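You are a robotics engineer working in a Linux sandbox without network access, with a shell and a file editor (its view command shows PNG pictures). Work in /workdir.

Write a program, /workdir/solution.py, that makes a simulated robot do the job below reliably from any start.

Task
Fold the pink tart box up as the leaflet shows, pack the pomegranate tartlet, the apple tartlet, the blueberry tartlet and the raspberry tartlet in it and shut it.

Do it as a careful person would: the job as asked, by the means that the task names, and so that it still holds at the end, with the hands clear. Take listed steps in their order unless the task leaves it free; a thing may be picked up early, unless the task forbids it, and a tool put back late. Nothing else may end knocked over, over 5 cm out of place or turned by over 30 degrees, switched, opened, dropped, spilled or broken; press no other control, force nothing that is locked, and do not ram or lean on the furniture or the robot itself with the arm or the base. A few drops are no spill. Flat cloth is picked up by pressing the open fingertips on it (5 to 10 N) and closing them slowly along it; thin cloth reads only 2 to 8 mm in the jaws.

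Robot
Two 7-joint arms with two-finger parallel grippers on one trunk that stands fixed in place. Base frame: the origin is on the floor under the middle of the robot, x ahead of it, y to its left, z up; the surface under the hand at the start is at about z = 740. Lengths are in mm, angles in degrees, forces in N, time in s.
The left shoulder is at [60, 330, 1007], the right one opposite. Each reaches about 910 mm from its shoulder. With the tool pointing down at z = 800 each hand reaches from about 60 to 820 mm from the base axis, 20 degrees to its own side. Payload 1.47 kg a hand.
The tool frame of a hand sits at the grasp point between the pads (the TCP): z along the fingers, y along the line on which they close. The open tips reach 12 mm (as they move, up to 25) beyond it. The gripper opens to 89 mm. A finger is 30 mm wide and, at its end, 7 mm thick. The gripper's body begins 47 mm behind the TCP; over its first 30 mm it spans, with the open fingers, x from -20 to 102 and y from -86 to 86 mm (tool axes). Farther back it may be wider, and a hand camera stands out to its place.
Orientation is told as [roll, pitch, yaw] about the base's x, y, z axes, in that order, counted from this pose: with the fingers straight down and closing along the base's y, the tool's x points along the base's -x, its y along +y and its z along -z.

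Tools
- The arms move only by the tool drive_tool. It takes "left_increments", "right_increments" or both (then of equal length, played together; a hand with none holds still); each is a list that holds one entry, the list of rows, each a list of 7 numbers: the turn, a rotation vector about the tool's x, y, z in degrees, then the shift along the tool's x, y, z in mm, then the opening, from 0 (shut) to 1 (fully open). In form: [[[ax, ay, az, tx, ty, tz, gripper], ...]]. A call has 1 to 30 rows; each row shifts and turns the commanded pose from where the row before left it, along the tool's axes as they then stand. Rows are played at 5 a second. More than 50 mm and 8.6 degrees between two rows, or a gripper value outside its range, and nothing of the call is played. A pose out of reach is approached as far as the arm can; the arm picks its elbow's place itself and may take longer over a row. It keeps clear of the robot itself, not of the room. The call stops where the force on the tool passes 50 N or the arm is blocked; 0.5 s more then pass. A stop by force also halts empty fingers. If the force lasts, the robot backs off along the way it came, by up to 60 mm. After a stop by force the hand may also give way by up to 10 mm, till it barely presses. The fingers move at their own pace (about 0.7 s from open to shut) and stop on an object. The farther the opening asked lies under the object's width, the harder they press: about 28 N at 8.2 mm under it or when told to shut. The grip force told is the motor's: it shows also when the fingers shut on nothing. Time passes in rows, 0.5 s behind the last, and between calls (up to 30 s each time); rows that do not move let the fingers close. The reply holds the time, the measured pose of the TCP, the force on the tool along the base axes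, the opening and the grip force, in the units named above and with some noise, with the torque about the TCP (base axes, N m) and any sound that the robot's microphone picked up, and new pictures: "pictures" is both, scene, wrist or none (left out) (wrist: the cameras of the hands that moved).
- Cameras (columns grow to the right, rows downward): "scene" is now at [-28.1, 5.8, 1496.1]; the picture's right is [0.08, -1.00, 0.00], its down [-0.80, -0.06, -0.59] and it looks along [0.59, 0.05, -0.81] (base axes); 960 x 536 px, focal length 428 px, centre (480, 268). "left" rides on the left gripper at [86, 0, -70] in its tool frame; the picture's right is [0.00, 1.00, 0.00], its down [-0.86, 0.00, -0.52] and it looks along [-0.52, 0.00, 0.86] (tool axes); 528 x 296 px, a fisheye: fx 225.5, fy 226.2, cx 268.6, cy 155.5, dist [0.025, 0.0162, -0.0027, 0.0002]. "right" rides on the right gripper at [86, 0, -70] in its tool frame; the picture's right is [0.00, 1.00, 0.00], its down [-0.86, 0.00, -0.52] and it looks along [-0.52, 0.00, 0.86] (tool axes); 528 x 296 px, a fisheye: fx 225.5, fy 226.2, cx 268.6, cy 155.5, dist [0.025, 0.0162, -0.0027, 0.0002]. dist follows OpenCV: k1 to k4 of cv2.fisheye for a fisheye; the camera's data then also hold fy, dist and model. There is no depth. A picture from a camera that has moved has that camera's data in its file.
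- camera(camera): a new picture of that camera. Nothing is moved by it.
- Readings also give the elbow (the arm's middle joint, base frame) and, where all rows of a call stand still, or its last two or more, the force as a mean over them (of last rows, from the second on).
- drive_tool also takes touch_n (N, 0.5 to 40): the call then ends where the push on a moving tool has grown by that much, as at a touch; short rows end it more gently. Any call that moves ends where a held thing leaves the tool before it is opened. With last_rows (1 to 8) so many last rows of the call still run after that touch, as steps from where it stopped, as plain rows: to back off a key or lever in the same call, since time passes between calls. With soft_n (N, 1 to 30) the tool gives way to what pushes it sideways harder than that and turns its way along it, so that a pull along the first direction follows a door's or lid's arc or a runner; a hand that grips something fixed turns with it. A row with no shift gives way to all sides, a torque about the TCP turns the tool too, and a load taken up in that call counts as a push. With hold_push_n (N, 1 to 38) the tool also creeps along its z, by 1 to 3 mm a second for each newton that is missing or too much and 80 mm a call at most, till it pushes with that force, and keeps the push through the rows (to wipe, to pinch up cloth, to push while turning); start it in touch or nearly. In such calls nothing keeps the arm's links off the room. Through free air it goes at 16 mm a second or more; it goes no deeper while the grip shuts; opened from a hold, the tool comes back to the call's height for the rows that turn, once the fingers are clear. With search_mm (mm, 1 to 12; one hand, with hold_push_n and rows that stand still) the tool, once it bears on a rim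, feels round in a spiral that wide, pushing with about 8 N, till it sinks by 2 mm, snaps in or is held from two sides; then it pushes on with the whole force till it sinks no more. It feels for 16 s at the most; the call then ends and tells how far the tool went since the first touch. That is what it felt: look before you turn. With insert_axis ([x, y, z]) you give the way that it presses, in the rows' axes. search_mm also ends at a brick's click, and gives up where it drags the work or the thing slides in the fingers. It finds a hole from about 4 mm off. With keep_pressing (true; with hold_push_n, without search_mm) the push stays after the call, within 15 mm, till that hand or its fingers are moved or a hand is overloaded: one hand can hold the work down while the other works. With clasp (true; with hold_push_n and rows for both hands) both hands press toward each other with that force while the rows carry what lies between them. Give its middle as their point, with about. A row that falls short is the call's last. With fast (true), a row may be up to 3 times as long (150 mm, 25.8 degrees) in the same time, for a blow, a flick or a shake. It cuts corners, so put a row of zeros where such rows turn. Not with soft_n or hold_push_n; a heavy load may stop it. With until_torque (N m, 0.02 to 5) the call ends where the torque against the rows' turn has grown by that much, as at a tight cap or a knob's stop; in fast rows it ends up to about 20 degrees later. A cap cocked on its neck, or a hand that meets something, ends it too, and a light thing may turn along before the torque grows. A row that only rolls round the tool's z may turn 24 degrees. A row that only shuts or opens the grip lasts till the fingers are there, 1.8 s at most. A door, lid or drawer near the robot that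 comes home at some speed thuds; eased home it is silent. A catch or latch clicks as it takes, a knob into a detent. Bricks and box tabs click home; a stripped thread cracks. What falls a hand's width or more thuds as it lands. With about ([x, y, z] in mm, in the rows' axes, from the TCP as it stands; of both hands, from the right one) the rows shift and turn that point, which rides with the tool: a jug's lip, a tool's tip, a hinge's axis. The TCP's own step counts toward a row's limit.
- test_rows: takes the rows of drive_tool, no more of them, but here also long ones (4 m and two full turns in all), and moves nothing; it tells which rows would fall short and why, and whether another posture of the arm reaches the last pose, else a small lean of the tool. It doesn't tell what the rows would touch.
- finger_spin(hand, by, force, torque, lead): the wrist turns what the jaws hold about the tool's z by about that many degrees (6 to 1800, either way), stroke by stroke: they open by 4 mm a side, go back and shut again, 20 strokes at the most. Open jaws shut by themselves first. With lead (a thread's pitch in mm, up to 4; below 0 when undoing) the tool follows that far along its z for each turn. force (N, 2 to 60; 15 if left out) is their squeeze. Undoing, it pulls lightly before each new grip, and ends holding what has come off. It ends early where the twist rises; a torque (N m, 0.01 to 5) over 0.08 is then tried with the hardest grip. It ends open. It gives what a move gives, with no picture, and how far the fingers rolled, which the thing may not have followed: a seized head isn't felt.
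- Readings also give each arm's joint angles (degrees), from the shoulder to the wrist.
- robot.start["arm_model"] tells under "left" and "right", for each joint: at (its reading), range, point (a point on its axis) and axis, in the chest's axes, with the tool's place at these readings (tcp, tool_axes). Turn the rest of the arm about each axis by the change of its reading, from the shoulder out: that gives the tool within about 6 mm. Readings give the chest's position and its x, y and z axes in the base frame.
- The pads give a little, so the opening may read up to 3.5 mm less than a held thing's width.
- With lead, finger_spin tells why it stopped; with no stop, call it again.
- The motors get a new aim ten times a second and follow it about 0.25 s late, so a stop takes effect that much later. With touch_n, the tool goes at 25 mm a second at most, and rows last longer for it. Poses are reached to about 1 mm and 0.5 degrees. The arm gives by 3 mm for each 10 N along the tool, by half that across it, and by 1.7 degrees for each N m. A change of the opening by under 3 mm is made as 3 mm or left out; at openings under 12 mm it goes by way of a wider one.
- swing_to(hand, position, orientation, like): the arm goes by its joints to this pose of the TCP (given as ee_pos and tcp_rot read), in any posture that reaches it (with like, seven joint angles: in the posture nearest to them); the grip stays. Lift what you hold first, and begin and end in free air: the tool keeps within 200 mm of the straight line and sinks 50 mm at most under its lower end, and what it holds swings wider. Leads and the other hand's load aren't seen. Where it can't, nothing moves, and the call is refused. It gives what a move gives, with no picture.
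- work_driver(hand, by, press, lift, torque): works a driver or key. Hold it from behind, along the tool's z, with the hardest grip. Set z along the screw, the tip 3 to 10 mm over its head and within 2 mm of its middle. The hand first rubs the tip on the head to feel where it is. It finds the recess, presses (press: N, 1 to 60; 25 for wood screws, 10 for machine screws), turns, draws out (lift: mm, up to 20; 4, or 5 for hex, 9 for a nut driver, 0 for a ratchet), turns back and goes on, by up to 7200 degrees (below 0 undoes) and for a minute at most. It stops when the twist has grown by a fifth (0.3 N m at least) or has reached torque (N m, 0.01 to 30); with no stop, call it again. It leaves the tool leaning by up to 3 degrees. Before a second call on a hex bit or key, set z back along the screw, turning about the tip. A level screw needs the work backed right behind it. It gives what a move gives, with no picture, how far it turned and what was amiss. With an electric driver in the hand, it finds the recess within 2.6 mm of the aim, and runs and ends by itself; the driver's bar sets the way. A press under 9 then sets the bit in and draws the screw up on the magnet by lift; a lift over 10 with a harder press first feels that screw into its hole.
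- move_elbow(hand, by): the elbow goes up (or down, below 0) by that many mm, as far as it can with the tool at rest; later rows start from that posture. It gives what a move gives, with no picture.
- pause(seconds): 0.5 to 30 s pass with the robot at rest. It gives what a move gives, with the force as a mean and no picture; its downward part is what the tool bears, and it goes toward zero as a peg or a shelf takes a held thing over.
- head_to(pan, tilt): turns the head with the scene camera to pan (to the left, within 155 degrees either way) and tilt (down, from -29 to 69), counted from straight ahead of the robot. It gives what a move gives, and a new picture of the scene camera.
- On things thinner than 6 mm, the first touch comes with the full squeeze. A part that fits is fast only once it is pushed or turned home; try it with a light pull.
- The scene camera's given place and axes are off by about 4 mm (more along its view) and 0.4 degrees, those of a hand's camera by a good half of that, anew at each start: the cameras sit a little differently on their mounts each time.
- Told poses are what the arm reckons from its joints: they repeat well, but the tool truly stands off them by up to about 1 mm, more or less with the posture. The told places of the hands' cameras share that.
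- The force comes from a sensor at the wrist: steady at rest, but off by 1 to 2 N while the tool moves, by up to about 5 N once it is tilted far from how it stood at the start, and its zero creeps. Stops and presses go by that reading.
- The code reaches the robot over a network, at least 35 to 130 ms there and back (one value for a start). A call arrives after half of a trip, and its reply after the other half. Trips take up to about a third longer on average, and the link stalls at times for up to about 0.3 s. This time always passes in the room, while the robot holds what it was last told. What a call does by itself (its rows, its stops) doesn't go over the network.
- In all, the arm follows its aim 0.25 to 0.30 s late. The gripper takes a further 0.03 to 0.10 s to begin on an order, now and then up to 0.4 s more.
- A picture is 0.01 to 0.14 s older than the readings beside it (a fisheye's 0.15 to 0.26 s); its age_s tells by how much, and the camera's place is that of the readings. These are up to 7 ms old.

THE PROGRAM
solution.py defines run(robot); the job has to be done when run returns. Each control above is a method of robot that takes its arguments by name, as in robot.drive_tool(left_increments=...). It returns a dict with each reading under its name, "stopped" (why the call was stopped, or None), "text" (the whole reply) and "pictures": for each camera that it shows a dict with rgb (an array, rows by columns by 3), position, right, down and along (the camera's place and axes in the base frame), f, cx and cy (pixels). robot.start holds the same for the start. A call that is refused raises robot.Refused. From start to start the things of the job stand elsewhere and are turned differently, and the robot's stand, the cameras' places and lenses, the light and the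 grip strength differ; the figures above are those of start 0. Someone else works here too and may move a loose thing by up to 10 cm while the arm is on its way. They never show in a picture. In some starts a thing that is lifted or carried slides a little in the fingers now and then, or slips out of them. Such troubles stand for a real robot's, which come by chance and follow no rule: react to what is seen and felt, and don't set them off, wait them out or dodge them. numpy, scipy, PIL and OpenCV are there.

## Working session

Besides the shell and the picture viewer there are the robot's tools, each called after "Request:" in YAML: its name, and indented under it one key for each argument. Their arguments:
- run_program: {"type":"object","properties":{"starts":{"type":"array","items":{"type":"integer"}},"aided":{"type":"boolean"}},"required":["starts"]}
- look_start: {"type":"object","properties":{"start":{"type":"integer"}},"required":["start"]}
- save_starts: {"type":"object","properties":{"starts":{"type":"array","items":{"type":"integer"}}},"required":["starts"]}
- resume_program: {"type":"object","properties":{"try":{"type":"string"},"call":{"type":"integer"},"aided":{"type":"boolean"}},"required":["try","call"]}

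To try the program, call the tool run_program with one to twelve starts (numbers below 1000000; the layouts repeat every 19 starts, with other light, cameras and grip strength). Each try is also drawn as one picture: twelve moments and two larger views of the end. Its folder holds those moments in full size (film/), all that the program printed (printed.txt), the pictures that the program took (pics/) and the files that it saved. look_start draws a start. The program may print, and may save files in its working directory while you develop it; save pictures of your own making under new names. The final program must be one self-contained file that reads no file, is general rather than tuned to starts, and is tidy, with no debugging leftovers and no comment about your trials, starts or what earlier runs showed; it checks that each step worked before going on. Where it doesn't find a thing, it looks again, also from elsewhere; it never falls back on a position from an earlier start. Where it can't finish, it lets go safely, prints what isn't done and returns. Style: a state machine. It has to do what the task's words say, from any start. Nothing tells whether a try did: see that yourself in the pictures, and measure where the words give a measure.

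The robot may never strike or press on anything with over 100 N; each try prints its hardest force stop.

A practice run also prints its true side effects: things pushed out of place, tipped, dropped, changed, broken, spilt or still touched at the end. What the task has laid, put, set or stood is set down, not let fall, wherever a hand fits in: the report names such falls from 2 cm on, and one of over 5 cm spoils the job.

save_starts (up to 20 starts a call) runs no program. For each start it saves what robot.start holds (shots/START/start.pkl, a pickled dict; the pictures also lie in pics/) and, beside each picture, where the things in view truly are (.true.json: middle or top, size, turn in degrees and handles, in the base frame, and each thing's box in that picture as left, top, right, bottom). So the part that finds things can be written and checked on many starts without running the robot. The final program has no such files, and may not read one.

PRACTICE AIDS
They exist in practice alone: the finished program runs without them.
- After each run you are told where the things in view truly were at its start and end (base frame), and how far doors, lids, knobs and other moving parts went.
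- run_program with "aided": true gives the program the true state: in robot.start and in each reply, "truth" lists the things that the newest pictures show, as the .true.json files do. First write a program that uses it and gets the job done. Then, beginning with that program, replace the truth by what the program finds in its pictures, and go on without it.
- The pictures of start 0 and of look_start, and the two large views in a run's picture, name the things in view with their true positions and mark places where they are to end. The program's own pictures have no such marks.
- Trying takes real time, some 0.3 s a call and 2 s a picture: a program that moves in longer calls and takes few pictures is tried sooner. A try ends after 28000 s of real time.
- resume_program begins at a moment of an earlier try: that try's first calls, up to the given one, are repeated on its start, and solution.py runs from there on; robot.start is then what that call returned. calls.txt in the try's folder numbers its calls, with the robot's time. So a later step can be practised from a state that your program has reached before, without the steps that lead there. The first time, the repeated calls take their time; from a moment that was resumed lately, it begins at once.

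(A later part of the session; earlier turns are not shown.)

```bash
cd /workdir; ls; ls runs dev; nproc; free -g
```

```text
__pycache__
dev
pics
runs
shots
solution.py
start0
v
dev:
e1.py
e10.py
e11.py
e2.py
e3.py
e4.py
e5.py
e6.py
e7.py
e8.py
e9.py
lib.py
mk.sh
p.sh
sheet.py
sk.py
t1.py
t2.py
t3.py
t4.py

runs:
002_start0
003_start0
004_start0
005_start0
006_start0
007_start0
008_start0
009_start0
010_start0
011_start0
012_start0
013_start0
014_start0
015_start0
016_start0
017_start0
018_start0
019_start0
2
               total        used        free      shared  buff/cache   available
Mem:               3           0           3           0           0           3
Swap:              0           0           0
```

```bash
cd /workdir; cat dev/lib.py; cat dev/sk.py; cat dev/mk.sh dev/p.sh
```

```text
import numpy as np, cv2, json, pickle
from scipy.spatial.transform import Rotation as Rot, Slerp
np.set_printoptions(precision=1, suppress=True, linewidth=200)
R0 = np.diag([-1., 1., -1.])
def rpy(r=0, p=0, y=0): return Rot.from_euler('xyz', [r, p, y], degrees=True).as_matrix() @ R0
def to_rpy(R): return Rot.from_matrix(R @ R0.T).as_euler('xyz', degrees=True)
def rot(axis, deg):
    a = np.array({'x': (1, 0, 0), 'y': (0, 1, 0), 'z': (0, 0, 1)}[axis] if isinstance(axis, str) else axis, float)
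    return Rot.from_rotvec(a / np.linalg.norm(a) * np.radians(deg)).as_matrix()
def V(*a): return np.array(a, float)

class Rig:
    def __init__(s, robot):
        s.r = robot; s.last = robot.start; s.cmd = {}; s.grip = {}
        s.truth = {}
        s.note(robot.start)
        for h in ('left', 'right'):
            s.cmd[h] = s.pose(h); s.grip[h] = float(np.clip(s.last[h + '_opening'] / 88.9, 0, 1))
    def note(s, rep):
        s.last = {**s.last, **rep}
        t = rep.get('truth')
        if t:
            for x in (t['things'] if isinstance(t, dict) else t): s.truth[x['name']] = x
        return rep
    def pose(s, h): return np.array(s.last[h + '_ee_pos'], float), rpy(*s.last[h + '_tcp_rot'])
    def force(s, h): return np.array(s.last[h + '_ft_force'], float)
    def sync(s, h): s.cmd[h] = s.pose(h)
    def path(s, h, way, step=40., turn=8.):
        """way: list of (p,R,grip) -> list of (p,R,grip) rows"""
        p, R = s.cmd[h]; g = s.grip[h]; out = []
        for w in way:
            q = p if w[0] is None else np.array(w[0], float); Q = R if w[1] is None else w[1]
            g2 = g if len(w) < 3 or w[2] is None else w[2]
            rv = Rot.from_matrix(R.T @ Q).as_rotvec()
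            n = max(1, int(np.ceil(max(np.linalg.norm(q - p) / step, np.degrees(np.linalg.norm(rv)) / turn) - 1e-6)))
            for i in range(1, n + 1):
                out.append((p + (q - p) * i / n, R @ Rot.from_rotvec(rv * i / n).as_matrix(), g2))
            p, R, g = q, Q, g2
        return out
    def rows(s, h, poses):
        p, R = s.cmd[h]; rows = []
        for q, Q, g in poses:
            rows.append([*np.degrees(Rot.from_matrix(R.T @ Q).as_rotvec()), *(R.T @ (q - p)), g]); p, R = q, Q
        return [[float(v) for v in r] for r in rows]
    def play(s, paths, pictures=None, quiet=True, **kw):
        n = max(len(p) for p in paths.values())
        paths = {h: p + [p[-1]] * (n - len(p)) for h, p in paths.items()}
        for k in range(0, n, 30):
            a = {h + '_increments': [s.rows(h, p[k:k + 30])] for h, p in paths.items()}
            if pictures and k + 30 >= n: a['pictures'] = pictures
            rep = s.note(s.r.drive_tool(**a, **kw))
            for h, p in paths.items():
                q, Q, g = p[k:k + 30][-1]; s.cmd[h] = (q, Q); s.grip[h] = g
            if not quiet:
                for h in paths: print('  ', h[0], 't=%.1f' % rep['clock'], 'at', s.pose(h)[0], to_rpy(s.pose(h)[1]), 'err', s.pose(h)[0] - s.cmd[h][0], 'F', s.force(h), 'o', rep[h + '_opening'], rep[h + '_finger_force'], rep['stopped'] or '', [l for l in rep['text'].split('\n') if 'sound' in l or 'hear' in l] or '')
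            far = [l for l in rep['text'].split('\n') if 'out of reach' in l]
            if far: print('  !!', far)
            if far or rep['stopped'] or kw.get('hold_push_n') or kw.get('soft_n'):
                for h in paths: s.sync(h)
            if far or rep['stopped']: break
        return rep
    def go(s, h, p=None, R=None, g=None, step=40., turn=8., **kw):
        return s.play({h: s.path(h, [(p, R, g)], step, turn)}, **kw)
    def via(s, h, way, step=40., turn=8., **kw):
        return s.play({h: s.path(h, way, step, turn)}, **kw)
    def both(s, lw, rw, step=40., turn=8., **kw):
        return s.play({'left': s.path('left', lw, step, turn), 'right': s.path('right', rw, step, turn)}, **kw)
    def cam(s, c): return s.note(s.r.camera(camera=c))['pictures'][c]
    def angles(s, tag=''):
        print(tag, {k[14:]: t['now'] for k, t in s.truth.items() if 'now' in t and 'tart box' in k}, 'BOX', {k: s.truth['pink tart box'].get(k) for k in ('centre', 'yaw', 'tilt')})

CAM_POS = V(86, 0, -70)
CAM_AXES = np.array([[0, 1, 0], [-.857, 0, -.516], [-.516, 0, .857]]).T
def look_pose(eye, target, down):
    a = np.array(target, float) - eye; a /= np.linalg.norm(a)
    d = np.array(down, float) - a * (a @ down); d /= np.linalg.norm(d)
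    C = np.column_stack([np.cross(d, a), d, a])
    R = Rot.from_matrix(C @ CAM_AXES.T).as_matrix()
    return eye - R @ CAM_POS, R
def project(c, P):
    P = np.asarray(P, float) - c['position']
    x, y, z = P @ np.array(c['right']), P @ np.array(c['down']), P @ np.array(c['along'])
    if 'dist' not in c: return np.stack([c['cx'] + c['f'] * x / z, c['cy'] + c['f'] * y / z], -1)
    r = np.hypot(x, y) + 1e-9; t = np.arctan2(r, z); k = c['dist']
    td = t * (1 + k[0] * t**2 + k[1] * t**4 + k[2] * t**6 + k[3] * t**8)
    return np.stack([c['cx'] + c['f'] * td * x / r, c['cy'] + c['fy'] * td * y / r], -1)
def ray(c, uv):
    uv = np.asarray(uv, float)
    x = (uv[..., 0] - c['cx']) / c['f']; y = (uv[..., 1] - c['cy']) / c.get('fy', c['f']); z = np.ones_like(x)
    if 'dist' in c:
        td = np.hypot(x, y) + 1e-9; t = td.copy(); k = c['dist']
        for _ in range(12): t = td / (1 + k[0] * t**2 + k[1] * t**4 + k[2] * t**6 + k[3] * t**8)
        x, y, z = np.sin(t) * x / td, np.sin(t) * y / td, np.cos(t)
    d = x[..., None] * np.array(c['right']) + y[..., None] * np.array(c['down']) + z[..., None] * np.array(c['along'])
    return d / np.linalg.norm(d, axis=-1, keepdims=True)
def on_plane(c, uv, z):
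    d = ray(c, uv); p = np.array(c['position'])
    return p + d * ((z - p[2]) / d[..., 2])[..., None]
def load(path):
    c = json.load(open(path.replace('.png', '.json'))); c = {k: np.array(v) if isinstance(v, list) else v for k, v in c.items()}
    c['rgb'] = cv2.imread(path)[..., ::-1].copy(); return c
def ortho(c, origin, ex, ey, w, h, res=1.):
    u, v = np.meshgrid(np.arange(int(w / res)) * res, np.arange(int(h / res)) * res)
    uv = project(c, origin + u[..., None] * ex + v[..., None] * ey).astype(np.float32)
    return cv2.remap(c['rgb'], uv[..., 0], uv[..., 1], cv2.INTER_CUBIC)

class Kin:
    def __init__(s, start, h):
        m = start['arm_model'][h]; A = np.array(start['chest axes']).T; o = np.array(start['chest position'])
        s.q0 = np.array(m['at']); s.lim = np.array(m['range'])
        s.pt = np.array(m['point']) @ A.T + o; s.ax = np.array(m['axis']) @ A.T; s.ax /= np.linalg.norm(s.ax, axis=1)[:, None]
        s.p = A @ np.array(m['tcp']) + o; s.R = Rot.from_matrix(A @ np.array(m['tool_axes']).T).as_matrix()
    def fk(s, q):
        R, t = np.eye(3), np.zeros(3); P, A = [], []
        Rs = Rot.from_rotvec(s.ax * np.radians(q - s.q0)[:, None]).as_matrix()
        for i in range(7):
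            P.append(R @ s.pt[i] + t); A.append(R @ s.ax[i])
            t = t + R @ (s.pt[i] - Rs[i] @ s.pt[i]); R = R @ Rs[i]
        return R @ s.p + t, R @ s.R, np.array(P), np.array(A)
    def ik(s, p, R, q, pull=None, n=80):
        q = np.array(q, float); pull = q.copy() if pull is None else np.array(pull, float)
        for it in range(n):
            p1, R1, P, A = s.fk(q)
            e = np.r_[(p - p1) / 300, Rot.from_matrix(R @ R1.T).as_rotvec()]
            J = np.vstack([np.cross(A, p1 - P).T / 300, A.T])
            Ji = J.T @ np.linalg.inv(J @ J.T + 1e-4 * np.eye(6))
            z = np.radians(pull - q) * V(1, .3, 1, .1, .5, .1, 0) * (.3 if it < n - 15 else 0)
            d = Ji @ e + z - Ji @ (J @ z); d *= min(1, .3 / (np.abs(d).max() + 1e-9))
            q = q + np.degrees(d); q[6] = (q[6] + 180) % 360 - 180; q[:6] = np.clip(q[:6], s.lim[:6, 0], s.lim[:6, 1])
        return q, np.linalg.norm(e)

def tipz(o): return 12 + np.sqrt(55**2 - (o / 2 - 9)**2) - 42.04
def frame(z, x):
    z = np.array(z, float) / np.linalg.norm(z); x = np.array(x, float) - z * (z @ x); x /= np.linalg.norm(x)
    return np.column_stack([x, np.cross(z, x), z])
def swing(g, h, p, R, like=None):
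    k = Kin(g.r.start if 'arm_model' in g.r.start else START, h)
    az = np.degrees(np.arctan2(p[1] - k.pt[0][1], p[0] - k.pt[0][0])) * k.ax[0][2]
    q, e = k.ik(p, R, like or [az - 15, 20, 15, 110, 0, 60, 0])
    rep = g.note(g.r.swing_to(hand=h, position=[float(v) for v in p], orientation=[float(v) for v in to_rpy(R)], like=[float(v) for v in q]))
    g.sync(h); g.cmd[h] = (np.array(p, float), R)
    print('swing', h, 't=%.1f' % rep['clock'], q, round(e, 4), '->', rep[h + '_joint angles'], g.pose(h)[0], rep['stopped'])
    return rep

class Box:
    def __init__(s, x, y, yaw, z=740.): s.o = V(x, y, z); s.R = rot('z', yaw); s.yaw = yaw
    def p(s, *a): return s.o + s.R @ np.array(a if len(a) == 3 else a[0], float)
    def inv(s, p): return s.R.T @ (np.array(p) - s.o)
    def at(s, tip, R, o=0., off=(0, 0, 0)):
        """TCP pose that puts the point `off` (tool axes, from the middle of the fingertips) at tip (box frame)."""
        Q = s.R @ R
        return s.p(tip) - Q @ (V(*off) + V(0, 0, tipz(o))), Q, o / 88.9
def true_box(g):
    T = g.truth; b = T['pink tart box']; c = V(*b['centre']); yaw = b['yaw']
    return Box(c[0], c[1], yaw)
def tool(cam, *tilts):
    """fingers down, camera toward the box direction `cam` (degrees from +X), then turns about box axes."""
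    R = frame((0, 0, -1), (np.cos(np.radians(cam)), np.sin(np.radians(cam)), 0))
    for a, d in tilts: R = rot(a, d) @ R
    return R
def tip_of(g, B, h):
    p, R = g.pose(h); return B.inv(p + R[:, 2] * tipz(g.last[h + '_opening']))
def report(g, B, h, tag=''):
    print(tag, h[0], 'tip', tip_of(g, B, h), 'F', B.R.T @ g.force(h), 'o', g.last[h + '_opening'], g.last['stopped'] or '')

import builtins
_LOG = []
def print(*a, **k):
    with open('log.txt', 'a') as f: builtins.print(*a, file=f, **k)
SHORT = {'left lid wing': 'Lw', 'lid': 'lid', 'lid flap': 'flap', 'back wall': 'back', 'left back ear': 'Lbe', 'front wall': 'front', 'wall top': 'top', 'left front ear': 'Lfe', 'right lid wing': 'Rw', 'right back ear': 'Rbe', 'left side': 'L', 'right side': 'R', 'inner wall': 'inner', 'right front ear': 'Rfe'}
def _angles(s, tag=''):
    b = s.truth['pink tart box']
    return ' '.join(f"{SHORT[k[14:]]}={t['now']:.0f}" for k, t in sorted(s.truth.items()) if 'now' in t and 'tart box' in k and abs(t['now']) > .5) + f" | {b['centre']} {b['yaw']} {b['tilt']}"
Rig.angles = _angles
def report(g, B, h, tag='', off=(0, 0, 0), ang=True):
    p, R = g.pose(h)
    print(tag, 't=%.0f' % g.last['clock'], h[0], 'tip', tip_of(g, B, h) + B.R.T @ R @ V(*off), 'F', B.R.T @ g.force(h), 'o', g.last[h + '_opening'], (g.last['stopped'] or '')[:30], g.angles() if ang else '')
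def cs(a): return np.cos(np.radians(a)), np.sin(np.radians(a))

START = {'arm_model': {'left': {'at': [39.41, -14.55, -14.12, 122.01, -3.68, 72.09, -153.14], 'range': [[-175.0, 175.0], [-116.0, 118.0], [-175.0, 175.0], [-3.0, 181.0], [-175.0, 175.0], [-95.0, 178.0], [-175.0, 175.0]], 'point': [[60.0, 330.0, 0.0], [60.0, 330.0, 0.0], [3.1, 376.7, 283.6], [49.3, 355.4, 296.4], [363.6, 201.8, 265.0], [363.6, 201.8, 265.0], [431.5, 167.4, 168.1]], 'axis': [[0.0, 0.0, -1.0], [0.6349, 0.7726, 0.0], [0.1941, -0.1595, -0.9679], [0.4333, 0.8992, -0.0613], [-0.8492, 0.4301, 0.3065], [0.4517, 0.8922, -0.0003], [-0.0009, 0.0008, 1.0]], 'slides': [False, False, False, False, False, False, False], 'tcp': [431.6, 167.3, 18.3], 'tool_axes': [[-1.0, -0.0001, -0.0009], [-0.0001, 1.0, -0.0008], [0.0009, -0.0008, -1.0]]}, 'right': {'at': [80.16, -32.38, -46.63, 120.82, -23.11, 83.3, -138.77], 'range': [[-175.0, 175.0], [-116.0, 118.0], [-175.0, 175.0], [-3.0, 181.0], [-175.0, 175.0], [-95.0, 178.0], [-175.0, 175.0]], 'point': [[60.0, -330.0, 0.0], [60.0, -330.0, 0.0], [33.2, -484.6, 247.5], [76.0, -461.1, 266.8], [358.2, -254.3, 297.5], [358.2, -254.3, 297.5], [415.3, -204.3, 200.5]], 'axis': [[0.0, 0.0, 1.0], [-0.9853, 0.1709, 0.0], [-0.0915, -0.5276, 0.8446], [-0.5717, 0.7223, 0.3893], [0.7471, 0.6544, -0.117], [-0.6589, 0.7522, -0.0007], [0.0002, -0.0007, -1.0]], 'slides': [False, False, False, False, False, False, False], 'tcp': [415.4, -204.4, 50.7], 'tool_axes': [[-1.0, 0.0002, -0.0002], [0.0002, 1.0, -0.0007], [0.0002, -0.0007, -1.0]]}}, 'chest axes': [[1.0, 0.0004, 0.0], [-0.0004, 1.0, 0.0], [0.0, 0.0, 1.0]], 'chest position': [-0.1, 0.1, 1007.2]}
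def support(R, n, wx=15., wy=13.): return abs(R[:, 0] @ n) * wx + abs(R[:, 1] @ n) * wy
def peek(g, *cams):
    for c in cams: g.cam(c)

def mirror(v, s): return V(v[0] * s, v[1], v[2])
def press(g, h, B, tip, R, force=30, o=0., **kw):
    g.go(h, *B.at(V(*tip) + V(0, 0, 4), R, o))
    return g.via(h, [(None, None)] * 8, hold_push_n=force, keep_pressing=True, **kw)
def fork(B, s, a, y=-126, o=9.):
    """s=+1 far, -1 near; a fold angle"""
    R = tool(0, ('x', 90), ('z', 8 * s), ('y', -s * a)); c, n = cs(a)
    return B.at((s * (86.6 + 30 * c), y, 1.5 + 30 * n), R, o)
def arc(B, R, hinge, u0, u1, a, r):
    """shut fingers touching the outer face of a panel that has turned by a from u0 toward u1"""
    c, s = cs(a); d = c * V(*u0) + s * V(*u1); n = s * V(*u0) - c * V(*u1)
    k = np.clip(n @ R / .3, -1, 1)
    return B.at(V(*hinge) + r * d + 1.5 * n + R @ V(15 * k[0], 6.5 * k[1], 0), R)
def lift(g, h, dz=40):
    g.via(h, [(g.cmd[h][0] + V(0, 0, dz), None), (None, None)]); g.sync(h)
SHOULDER = {'left': V(60, 330, 0), 'right': V(60, -330, 0)}
def hold(g, h, B, tip, R, force=25, o=0., **kw):
    p, Q, o = B.at(V(*tip) + V(0, 0, 3), R, o)
    g.go(h, p, Q, o)
    home = (SHOULDER[h] - p) * V(1, 1, 0); a = V(0, 0, -1) + .3 * home / np.linalg.norm(home)
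    a = Q.T @ a / np.linalg.norm(a)
    return g.via(h, [(None, None)] * 8, hold_push_n=force, keep_pressing=True, insert_axis=[float(v) for v in a], **kw)
def chain(f, t):
    """inner wall's crease for a front wall at f and the two top creases at t in all"""
    a, b = cs(f), cs(f + t / 2)
    return V(0, -91.6 - 50.9 * a[0] - 6.7 * b[0], 1.5 + 50.9 * a[1] + 6.7 * b[1])
def sounds(g): return [l for l in g.last['text'].split('\n') if 'sound' in l or 'hear' in l or 'click' in l]
def squeeze(B, a, r=36., over=3.):
    """jaws across the front wall and the inner wall, the latter pointing a degrees from flat"""
    c, s = cs(a - 180); tip = V(0, -85 + r * c + 1.5 * s, 52.4 - r * s + 1.5 * c)
    lam = np.interp(a, (150, 180, 210, 270), (40, 25, 3, 0)); o = (tip[1] + 93.1) / cs(lam)[0]
    return B.at(tip + V(0, over, 0), tool(0, ('x', lam)), o, (0, -o / 2, 0))
def pitched(B, a, y=-93.):
    """box frame tipped by a about its front bottom edge"""
    C = Box(0, 0, B.yaw); C.R = B.R @ rot('x', a); C.o = B.p(0, y, 0) - C.R @ V(0, y, 0); return C
#!/bin/bash
# concatenates the library and an experiment into solution.py
cd /workdir; cat dev/lib.py "$@" > solution.py; python3 -m py_compile solution.py
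#!/bin/bash
cd /workdir; d=$(ls -d runs/${1}* | tail -1); echo $d; cut -c1-${2:-260} $d/log.txt
```

```bash
cd /workdir; for f in e6 e9 e10 e11; do echo "##### $f"; cat dev/$f.py; done; cat dev/sheet.py
```

```text
##### e6
def run(robot):
    g = Rig(robot); B = Box(473, -86, -3); T = Box(455, -232, 0)
    RL = tool(0)
    swing(g, 'left', *B.at((0, 70, 120), RL)[:2])
    press(g, 'left', B, (0, 70, 3), RL, 12, 88.9); report(g, B, 'left', 'pressed')
    for k in (.33, .67, 1):
        M = Box(*(B.o + (T.o - B.o) * k)[:2], B.yaw + (T.yaw - B.yaw) * k)
        p, R, o = M.at((0, 70, 3), RL, 88.9); p[2] = g.pose('left')[0][2]
        g.via('left', [(p, R, o), (p, R, o)], step=12, hold_push_n=12, keep_pressing=True, pictures='wrist'); report(g, M, 'left', 'drag')
    B = true_box(g)
    g.via('left', [B.at((0, 70, 25), RL, 88.9), B.at((0, 50, 25), RL, 0)])
    RH = tool(0, ('x', -12))
    press(g, 'left', B, (0, 20, 3), RH, 30, pictures='wrist'); report(g, B, 'left', 'hold')
    B = true_box(g); h = 'right'
    g.go(h, g=18 / 88.9)
    p, R, o = fork(B, -1, 0, -200, 18)
    swing(g, h, p + V(0, -30, 120), R, [-48, 45, 2, 117, 43, 96, -80])
    for s in (-1, 1):
        g.via(h, [fork(B, s, 0, -225, 18), fork(B, s, 0, -160, 18)], pictures='both'); report(g, B, h, 'before')
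        g.via(h, [fork(B, s, 0, -126, 18), fork(B, s, 0)], step=15, pictures='wrist'); report(g, B, h, 'in')
        for a0, a1 in ((0, 32), (32, 96)):
            g.via(h, [fork(B, s, a) for a in np.arange(a0 + 8, a1 + 1, 8)] + [fork(B, s, a1)], turn=8.2, pictures='wrist'); report(g, B, h, f'roll {a1}'); print(g.last['right_moment'])
        g.via(h, [fork(B, s, a) for a in np.arange(88, 55, -8)] + [fork(B, s, 56, -126, 18), fork(B, s, 56, -225, 18)], turn=8.2, pictures='both'); report(g, B, h, 'out')
        if s < 0: g.via(h, [fork(B, s, 0, -240, 18), fork(B, 1, 0, -240, 18)])
    report(g, B, 'left', 'holder')
##### e9
def run(robot):
    g = Rig(robot); B = Box(458, -242, -2); h = 'right'
    RH = tool(0, ('x', -15)); RP = tool(0, ('x', 15))
    lift(g, 'left', 20)
    hold(g, 'left', B, (0, 30, 3), RH, pictures='wrist'); report(g, B, 'left', 'hold')
    B = true_box(g)
    g.via(h, [B.at((150, -150, 70), tool(0, ('x', 45))), B.at((160, -55, 70), RP)])
    for s, top, dwell in ((1, 168, 15), (-1, 150, 28)):
        A = lambda a, r=38: arc(B, RP, (s * 86.6, -55, 1.5), (s, 0, 0), (0, 0, 1), a, r)
        g.via(h, [B.at((s * 150, -55, 70), RP), B.at((s * 150, -55, 22), RP), A(90, 30)] + [A(a) for a in (105, 120, 135, 146, top, top, top)], step=25, pictures='wrist'); report(g, B, h, 'side')
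        g.note(robot.pause(seconds=dwell)); g.cam(h); report(g, B, h, 'dwell')
        g.via(h, [A(a) for a in (125, 100, 70)] + [B.at((s * 125, -55, 70), RP)] * 2, pictures='wrist'); report(g, B, h, 'free')
    B = true_box(g)
    for s, top, dwell in ((-1, 165, 3), (1, 158, 8)):
        E = lambda e, r=40: arc(B, RP, (s * 87, -88.3, 10), (0, -1, 0), (-s, 0, 0), e, r)
        g.via(h, [B.at((s * 145, -125, 70), RP), B.at((s * 145, -125, 14), RP), (None, None), E(0)] + [E(e) for e in range(20, 141, 20)] + [E(top)] * 2, step=25, pictures='wrist'); report(g, B, h, f'ear {top}')
        g.note(robot.pause(seconds=dwell))
        g.via(h, [E(e) for e in (130, 100, 75, 55)] + [B.at((s * 45, -120, 70), RP)] * 2, pictures='wrist'); report(g, B, h, 'free')
    lift(g, 'left', 70)
    g.go('left', *B.at((0, 100, 75), RH))
    g.go('right', *B.at((0, -40, 70), RP))
    hold(g, 'right', B, (0, -40, 3), RP, 20); h = 'left'; report(g, B, 'right', 'hold')
    for s in (-1, 1):
        E = lambda e, r=40: arc(B, RH, (s * 87, 88.3, 12), (0, 1, 0), (-s, 0, 0), e, r)
        for w in (B.at((s * 145, 125, 70), RH), B.at((s * 145, 125, 30), RH), B.at((s * 145, 125, 14), RH), E(0)):
            g.go(h, *w, step=25); report(g, B, h, 'step', ang=False); print(g.last['left_joint angles'])
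        g.via(h, [E(e) for e in range(20, 161, 20)] + [E(160)] * 8 + [E(e) for e in (130, 100, 75, 55)] + [B.at((s * 45, 120, 70), RH)] * 2, step=25, pictures='wrist'); report(g, B, h, 'free')
    B = true_box(g)
    lift(g, 'right', 70)
    g.go(h, *B.at((0, 60, 70), RH))
    hold(g, h, B, (0, 60, 3), RH); h = 'right'
    for s in (1, -1):
        A = lambda a, r=38: arc(B, RP, (s * 86.6, -55, 1.5), (s, 0, 0), (0, 0, 1), a, r)
        g.via(h, [B.at((s * 135, -55, 80), RP), B.at((s * 135, -55, 38), RP), A(94), A(94), A(94), B.at((s * 135, -55, 40), RP), B.at((s * 135, -55, 80), RP)], step=25, pictures='wrist'); report(g, B, h, 'side')
    B = true_box(g)
    lean = lambda a: tool(0, ('x', np.interp(a, (70, 190), (45, 0))))
    F = lambda f, t, r=36: arc(B, lean(f + t), chain(f, t), (0, -1, 0), (0, 0, 1), f + t, r)
    g.via(h, [B.at((0, -230, 60), lean(0)), B.at((0, -235, -28), lean(0)), F(-16, 0)] + [F(*w) for w in [(0, 0), (10, 2), (20, 4), (30, 6), (40, 9), (50, 12), (60, 14), (70, 16), (80, 19), (88, 22), (88, 22)]], pictures='wrist'); report(g, B, h, 'front up')
    for way in ([(90, 40), (90, 55), (90, 70)], [(90, 85), (90, 100)], [(90, 115), (90, 130)]):
        g.via(h, [F(*w) for w in way + way[-1:]], pictures='wrist'); report(g, B, h, f'front {way[-1]}')
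##### e10
def run(robot):
    g = Rig(robot); B = Box(464, -257, -4); h = 'right'
    RH = tool(0, ('x', -15)); RP = tool(0, ('x', 15))
    lean = lambda a: tool(0, ('x', np.interp(a, (70, 190), (45, 0))))
    F = lambda f, t, r=36: arc(B, lean(f + t), chain(f, t), (0, -1, 0), (0, 0, 1), f + t, r)
    g.via(h, [F(90, 140)] * 8, pictures='wrist'); report(g, B, h, 'deeper')
    RA = tool(0, ('x', 42)); A = lambda y, z: B.at((0, y, z), RA, 88.9, (0, 44.45, 0))
    g.via(h, [F(90, 100), F(90, 70), F(90, 40), B.at((0, -100, 115), RA), B.at((0, -150, 115), RA), A(-180, 75), A(-150, 30), A(-130, 20), A(-130, 20)], pictures='wrist'); report(g, B, h, 'entered')
    g.via(h, [A(-91.6 - 40 * cs(f)[0], 40 * cs(f)[1]) for f in (45, 60, 75, 85, 93, 93)], pictures='wrist'); report(g, B, h, 'front up')
    for way in ((150, 165, 180), (195, 210, 225), (235, 245, 255), (262, 270)):
        g.via(h, [squeeze(B, a) for a in way for _ in range(2)], pictures='wrist'); report(g, B, h, f'squeeze {way[-1]}'); print(sounds(g), g.last['right_finger_force'])
    g.via(h, [B.at((0, -88.3, 15), tool(0), 3)] * 4, pictures='wrist'); report(g, B, h, 'pinch'); print(sounds(g), g.last['right_finger_force'])
    g.via(h, [B.at((0, -88.3, 15), tool(0), 30)] * 6, pictures='both'); report(g, B, h, 'released'); print(g.last['text'])
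##### e11
def run(robot):
    g = Rig(robot); B = Box(464, -257, -4); h = 'right'
    RH = tool(0, ('x', -15)); RP = tool(0, ('x', 15)); RV = tool(0)
    for o, z in ((24, 14), (18, 17), (13, 20), (8, 22), (3, 22), (3, 16)):
        g.via(h, [B.at((0, -93.1 + max(o, 9.7) / 2, z), RV, o)] * 2, pictures='wrist'); report(g, B, h, f'pinch {o}'); print(sounds(g), g.last['right_finger_force'])
    g.via(h, [B.at((0, -88.3, 16), RV, 40)] * 6, pictures='wrist'); report(g, B, h, 'released'); print(sounds(g))
    if g.truth['pink tart box inner wall']['now'] < 75: return
    g.via(h, [B.at((0, -88.3, 20), RV, 2)] * 4); lift(g, 'left', 90)
    B = Box(450, -160, 0)
    g.both([B.at((0, 160, 90), RH)], [B.at((0, -88.3, 20), RV, 2)] * 2, step=25, pictures='wrist'); report(g, B, h, 'moved')
    B = true_box(g); h = 'left'; s = 1
    E = lambda e, r=40: arc(B, RH, (s * 87, 88.3, 12), (0, 1, 0), (-s, 0, 0), e, r)
    g.via(h, [B.at((s * 124, 70, 80), RH), B.at((s * 124, 70, 14), RH), (None, None), E(-20)] + [E(e) for e in range(0, 161, 20)] + [E(162)] * 12 + [E(e) for e in (130, 100, 75, 55)] + [B.at((s * 45, 120, 80), RH)] * 2, step=30, pictures='wrist'); report(g, B, h, 'ear')
    RA = tool(0, ('x', -45))
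    g.via(h, [B.at((0, 385, 80), RA), B.at((0, 385, 7), RA)])
    C = pitched(B, 9)
    g.via('right', [C.at((0, -88.3, 20), RV, 2)] * 3, turn=3, pictures='both'); report(g, B, 'right', 'pitched'); print(sounds(g), g.truth['pink tart box lid flap']['centre'])
    g.go(h, *B.at((0, 335, 7), RA), step=20)
    g.via('right', [B.at((0, -88.3, 19), RV, 2)] * 3, turn=3, pictures='both'); report(g, B, 'right', 'level')
    for way in (range(5, 46, 5), range(50, 91, 5)):
        g.via(h, [arc(B, tool(0, ('x', -np.interp(a, (0, 45, 90), (45, 45, 30)))), (0, 91.6, 1.5), (0, 1, 0), (0, 0, 1), a, np.interp(a, (0, 45, 90), (243, 225, 200))) for a in way] + [(None, None)], pictures='wrist'); report(g, B, h, 'lid')
    g.via(h, [arc(B, RA, (0, 91.6, 1.5), (0, 1, 0), (0, 0, 1), a, 230) for a in (80, 65, 50, 35, 25, 25, 25)], pictures='both'); report(g, B, h, 'free')
import sys, cv2, numpy as np, glob
def sheet(files, out='v/a.png', cols=3, w=630, crop=None, flip=False):
    ims = []
    for f in files:
        i = cv2.imread(f)
        if crop: i = i[crop[1]:crop[3], crop[0]:crop[2]]
        if flip and 'scene' not in f: i = cv2.rotate(i, cv2.ROTATE_180)
        h = int(round(w * (i.shape[0] / i.shape[1] if crop else .56)))
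        i = cv2.resize(i, (w, h), interpolation=cv2.INTER_CUBIC if w > i.shape[1] else cv2.INTER_AREA)
        cv2.putText(i, f.split('/')[-1][:-4], (4, 16), cv2.FONT_HERSHEY_SIMPLEX, .55, (0, 255, 255), 2)
        ims.append(i)
    while len(ims) % cols: ims.append(ims[0] * 0)
    cv2.imwrite(out, np.vstack([np.hstack(ims[k:k + cols]) for k in range(0, len(ims), cols)]))
if __name__ == '__main__':
    import argparse
    a = argparse.ArgumentParser(); a.add_argument('pat', nargs='?', default='*'); a.add_argument('-r'); a.add_argument('-c', type=int, default=3); a.add_argument('-w', type=int, default=560)
    a.add_argument('--crop'); a.add_argument('-s', default=':'); a.add_argument('-o', default='v/a.png'); a.add_argument('--flip', action='store_true'); a.add_argument('--film', action='store_true')
    a = a.parse_args()
    run = sorted(glob.glob('runs/' + (a.r or '') + '*'))[-1]
    f = sorted(sum([glob.glob(f"{run}/{'film' if a.film else 'pics'}/*{p}.png") for p in a.pat.split(',')], []))
    f = eval('f[' + a.s + ']'); print(run, [x.split('/')[-1][:-4] for x in f])
    sheet(f, a.o, a.c, a.w, [int(v) for v in a.crop.split(',')] if a.crop else None, a.flip)
```

```bash
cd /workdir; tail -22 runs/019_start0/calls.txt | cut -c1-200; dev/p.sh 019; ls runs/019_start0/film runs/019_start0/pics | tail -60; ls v
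```

```text
72 210.0 s drive_tool
73 211.5 s drive_tool
74 214.4 s drive_tool
75 215.4 s drive_tool
76 216.5 s drive_tool
77 218.1 s drive_tool
78 219.6 s drive_tool
79 220.9 s drive_tool
80 221.9 s drive_tool
81 224.8 s drive_tool
82 226.2 s drive_tool
83 227.7 s drive_tool
84 229.9 s drive_tool
85 236.6 s drive_tool
86 239.4 s drive_tool
87 241.8 s drive_tool
88 243.5 s drive_tool
89 244.7 s drive_tool
90 246.4 s drive_tool
91 249.0 s drive_tool
92 251.7 s drive_tool
93 254.7 s drive_tool
runs/019_start0
pinch 24 t=215 r tip [ -0.1 -82.4  13.6] F [0.8 1.4 2.5] o 25.0  front=89 inner=63 Lbe=92 Lfe=90 L=90 Rbe=-27 Rfe=90 R=91 top=97 | [464.0, -257.0, 741.0] -4.0 0
[] 1.1
pinch 18 t=216 r tip [ -1.1 -83.3  13.8] F [ 3.   5.2 -0.1] o 22.2  front=89 inner=71 Lbe=92 Lfe=90 L=89 Rbe=-27 Rfe=90 R=91 top=91 | [464.0, -257.0, 741.0] -5.0 0
[] 11.6
pinch 13 t=218 r tip [ -1.8 -86.1  16.2] F [ 2.4  5.5 -4.1] o 18.3  back=1 front=89 inner=88 Lbe=92 Lfe=90 L=89 Rbe=-27 Rfe=90 R=91 top=80 | [464.0, -259.0, 743.0] -5.0 1
[] 16.5
pinch 8 t=220 r tip [ -1.8 -89.6  17.7] F [ 1.8  1.5 -4.5] o 10.9  back=1 front=90 inner=109 Lbe=92 Lfe=90 L=88 Rbe=-27 Rfe=90 R=91 top=70 | [464.0, -259.0, 743.0] -5.0 1
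[] 8.0
pinch 3 t=221 r tip [ -1.6 -90.4  17.6] F [-0.9  1.  -5.7] o 9.8  back=1 front=90 inner=110 Lbe=92 Lfe=90 L=88 Rbe=-27 Rfe=90 R=91 top=71 | [464.0, -259.0, 743.0] -5.0 1
[] 17.9
pinch 3 t=222 r tip [ -1.1 -90.6  14.9] F [-4.2  1.2  0.7] o 9.8  front=90 inner=108 Lbe=92 Lfe=90 L=88 Rbe=-27 Rfe=90 R=91 top=72 | [464.0, -259.0, 741.0] -5.0 0
[] 17.3
released t=225 r tip [ -0.6 -91.2  14.2] F [ 0.1 -0.1  0. ] o 40.6  front=90 inner=103 Lbe=92 Lfe=90 L=89 Rbe=-27 Rfe=90 R=91 top=76 | [464.0, -259.0, 741.0] -5.0 0
[]
moved t=230 r tip [ -1.1 -90.9  17.1] F [ 0.1 -0.8  0. ] o 9.8  front=90 inner=103 Lbe=92 Lfe=90 L=89 Rbe=-27 Rfe=90 R=91 top=77 | [450.0, -162.0, 742.0] 0.0 0
ear t=239 l tip [ 44.3 120.4  79.9] F [ 0.3 -0.5 -0.8] o 0.0  front=90 inner=103 Lbe=92 Lfe=90 L=89 Rbe=89 Rfe=90 R=91 top=77 | [450.0, -162.0, 742.0] 0.0 0
pitched t=244 r tip [ -0.5 -94.2  17.4] F [0.3 0.1 0. ] o 9.8  front=90 inner=104 Lbe=92 Lfe=90 L=89 lid=-1 Rbe=89 Rfe=90 R=91 top=77 | [450.0, -166.0, 755.0] 0.0 8
[] [452.0, 169.0, 788.0]
level t=246 r tip [ -0.7 -91.1  16.9] F [-0.2 -1.   2.7] o 9.8  front=90 inner=103 Lbe=92 Lfe=90 L=89 lid=5 Rbe=89 Rfe=90 R=91 top=77 | [450.0, -164.0, 742.0] 0.0 0
lid t=249 l tip [ -1.3 255.9 155. ] F [ 0.7  1.  -0.6] o 0.0  front=90 inner=103 Lbe=92 Lfe=90 L=89 lid=14 flap=2 Rbe=89 Rfe=90 R=91 top=77 | [450.0, -164.0, 743.0] 0.0 1
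lid t=252 l tip [ -0.5  97.6 198.4] F [0.  0.5 1.1] o 0.0  front=90 inner=103 Lbe=92 Lfe=90 L=89 lid=50 flap=2 Rbe=89 Rfe=90 R=91 top=78 | [450.0, -164.0, 742.0] 0.0 0
free t=255 l tip [ -1.  304.8  93.1] F [ 1.   0.3 -0.3] o 0.0  front=90 inner=103 Lbe=92 Lfe=90 L=89 lid=18 flap=1 Rbe=89 Rfe=90 R=91 top=78 | [450.0, -164.0, 742.0] 0.0 0
runs/019_start0/film:
00_194s.png
01_204s.png
02_204s.png
03_214s.png
04_226s.png
05_239s.png
06_239s.png
07_243s.png
08_246s.png
09_255s.png
10_255s.png
11_255s.png

runs/019_start0/pics:
100_right.json
100_right.png
100_scene.json
100_scene.png
101_right.json
101_right.png
102_right.json
102_right.png
103_right.json
103_right.png
104_right.json
104_right.png
105_right.json
105_right.png
106_right.json
106_right.png
107_right.json
107_right.png
111_left.json
111_left.png
111_right.json
111_right.png
113_left.json
113_left.png
116_right.json
116_right.png
116_scene.json
116_scene.png
118_right.json
118_right.png
118_scene.json
118_scene.png
119_left.json
119_left.png
120_left.json
120_left.png
121_left.json
121_left.png
121_scene.json
121_scene.png
a.png
all0.png
all1.png
b.png
leaf.png
```

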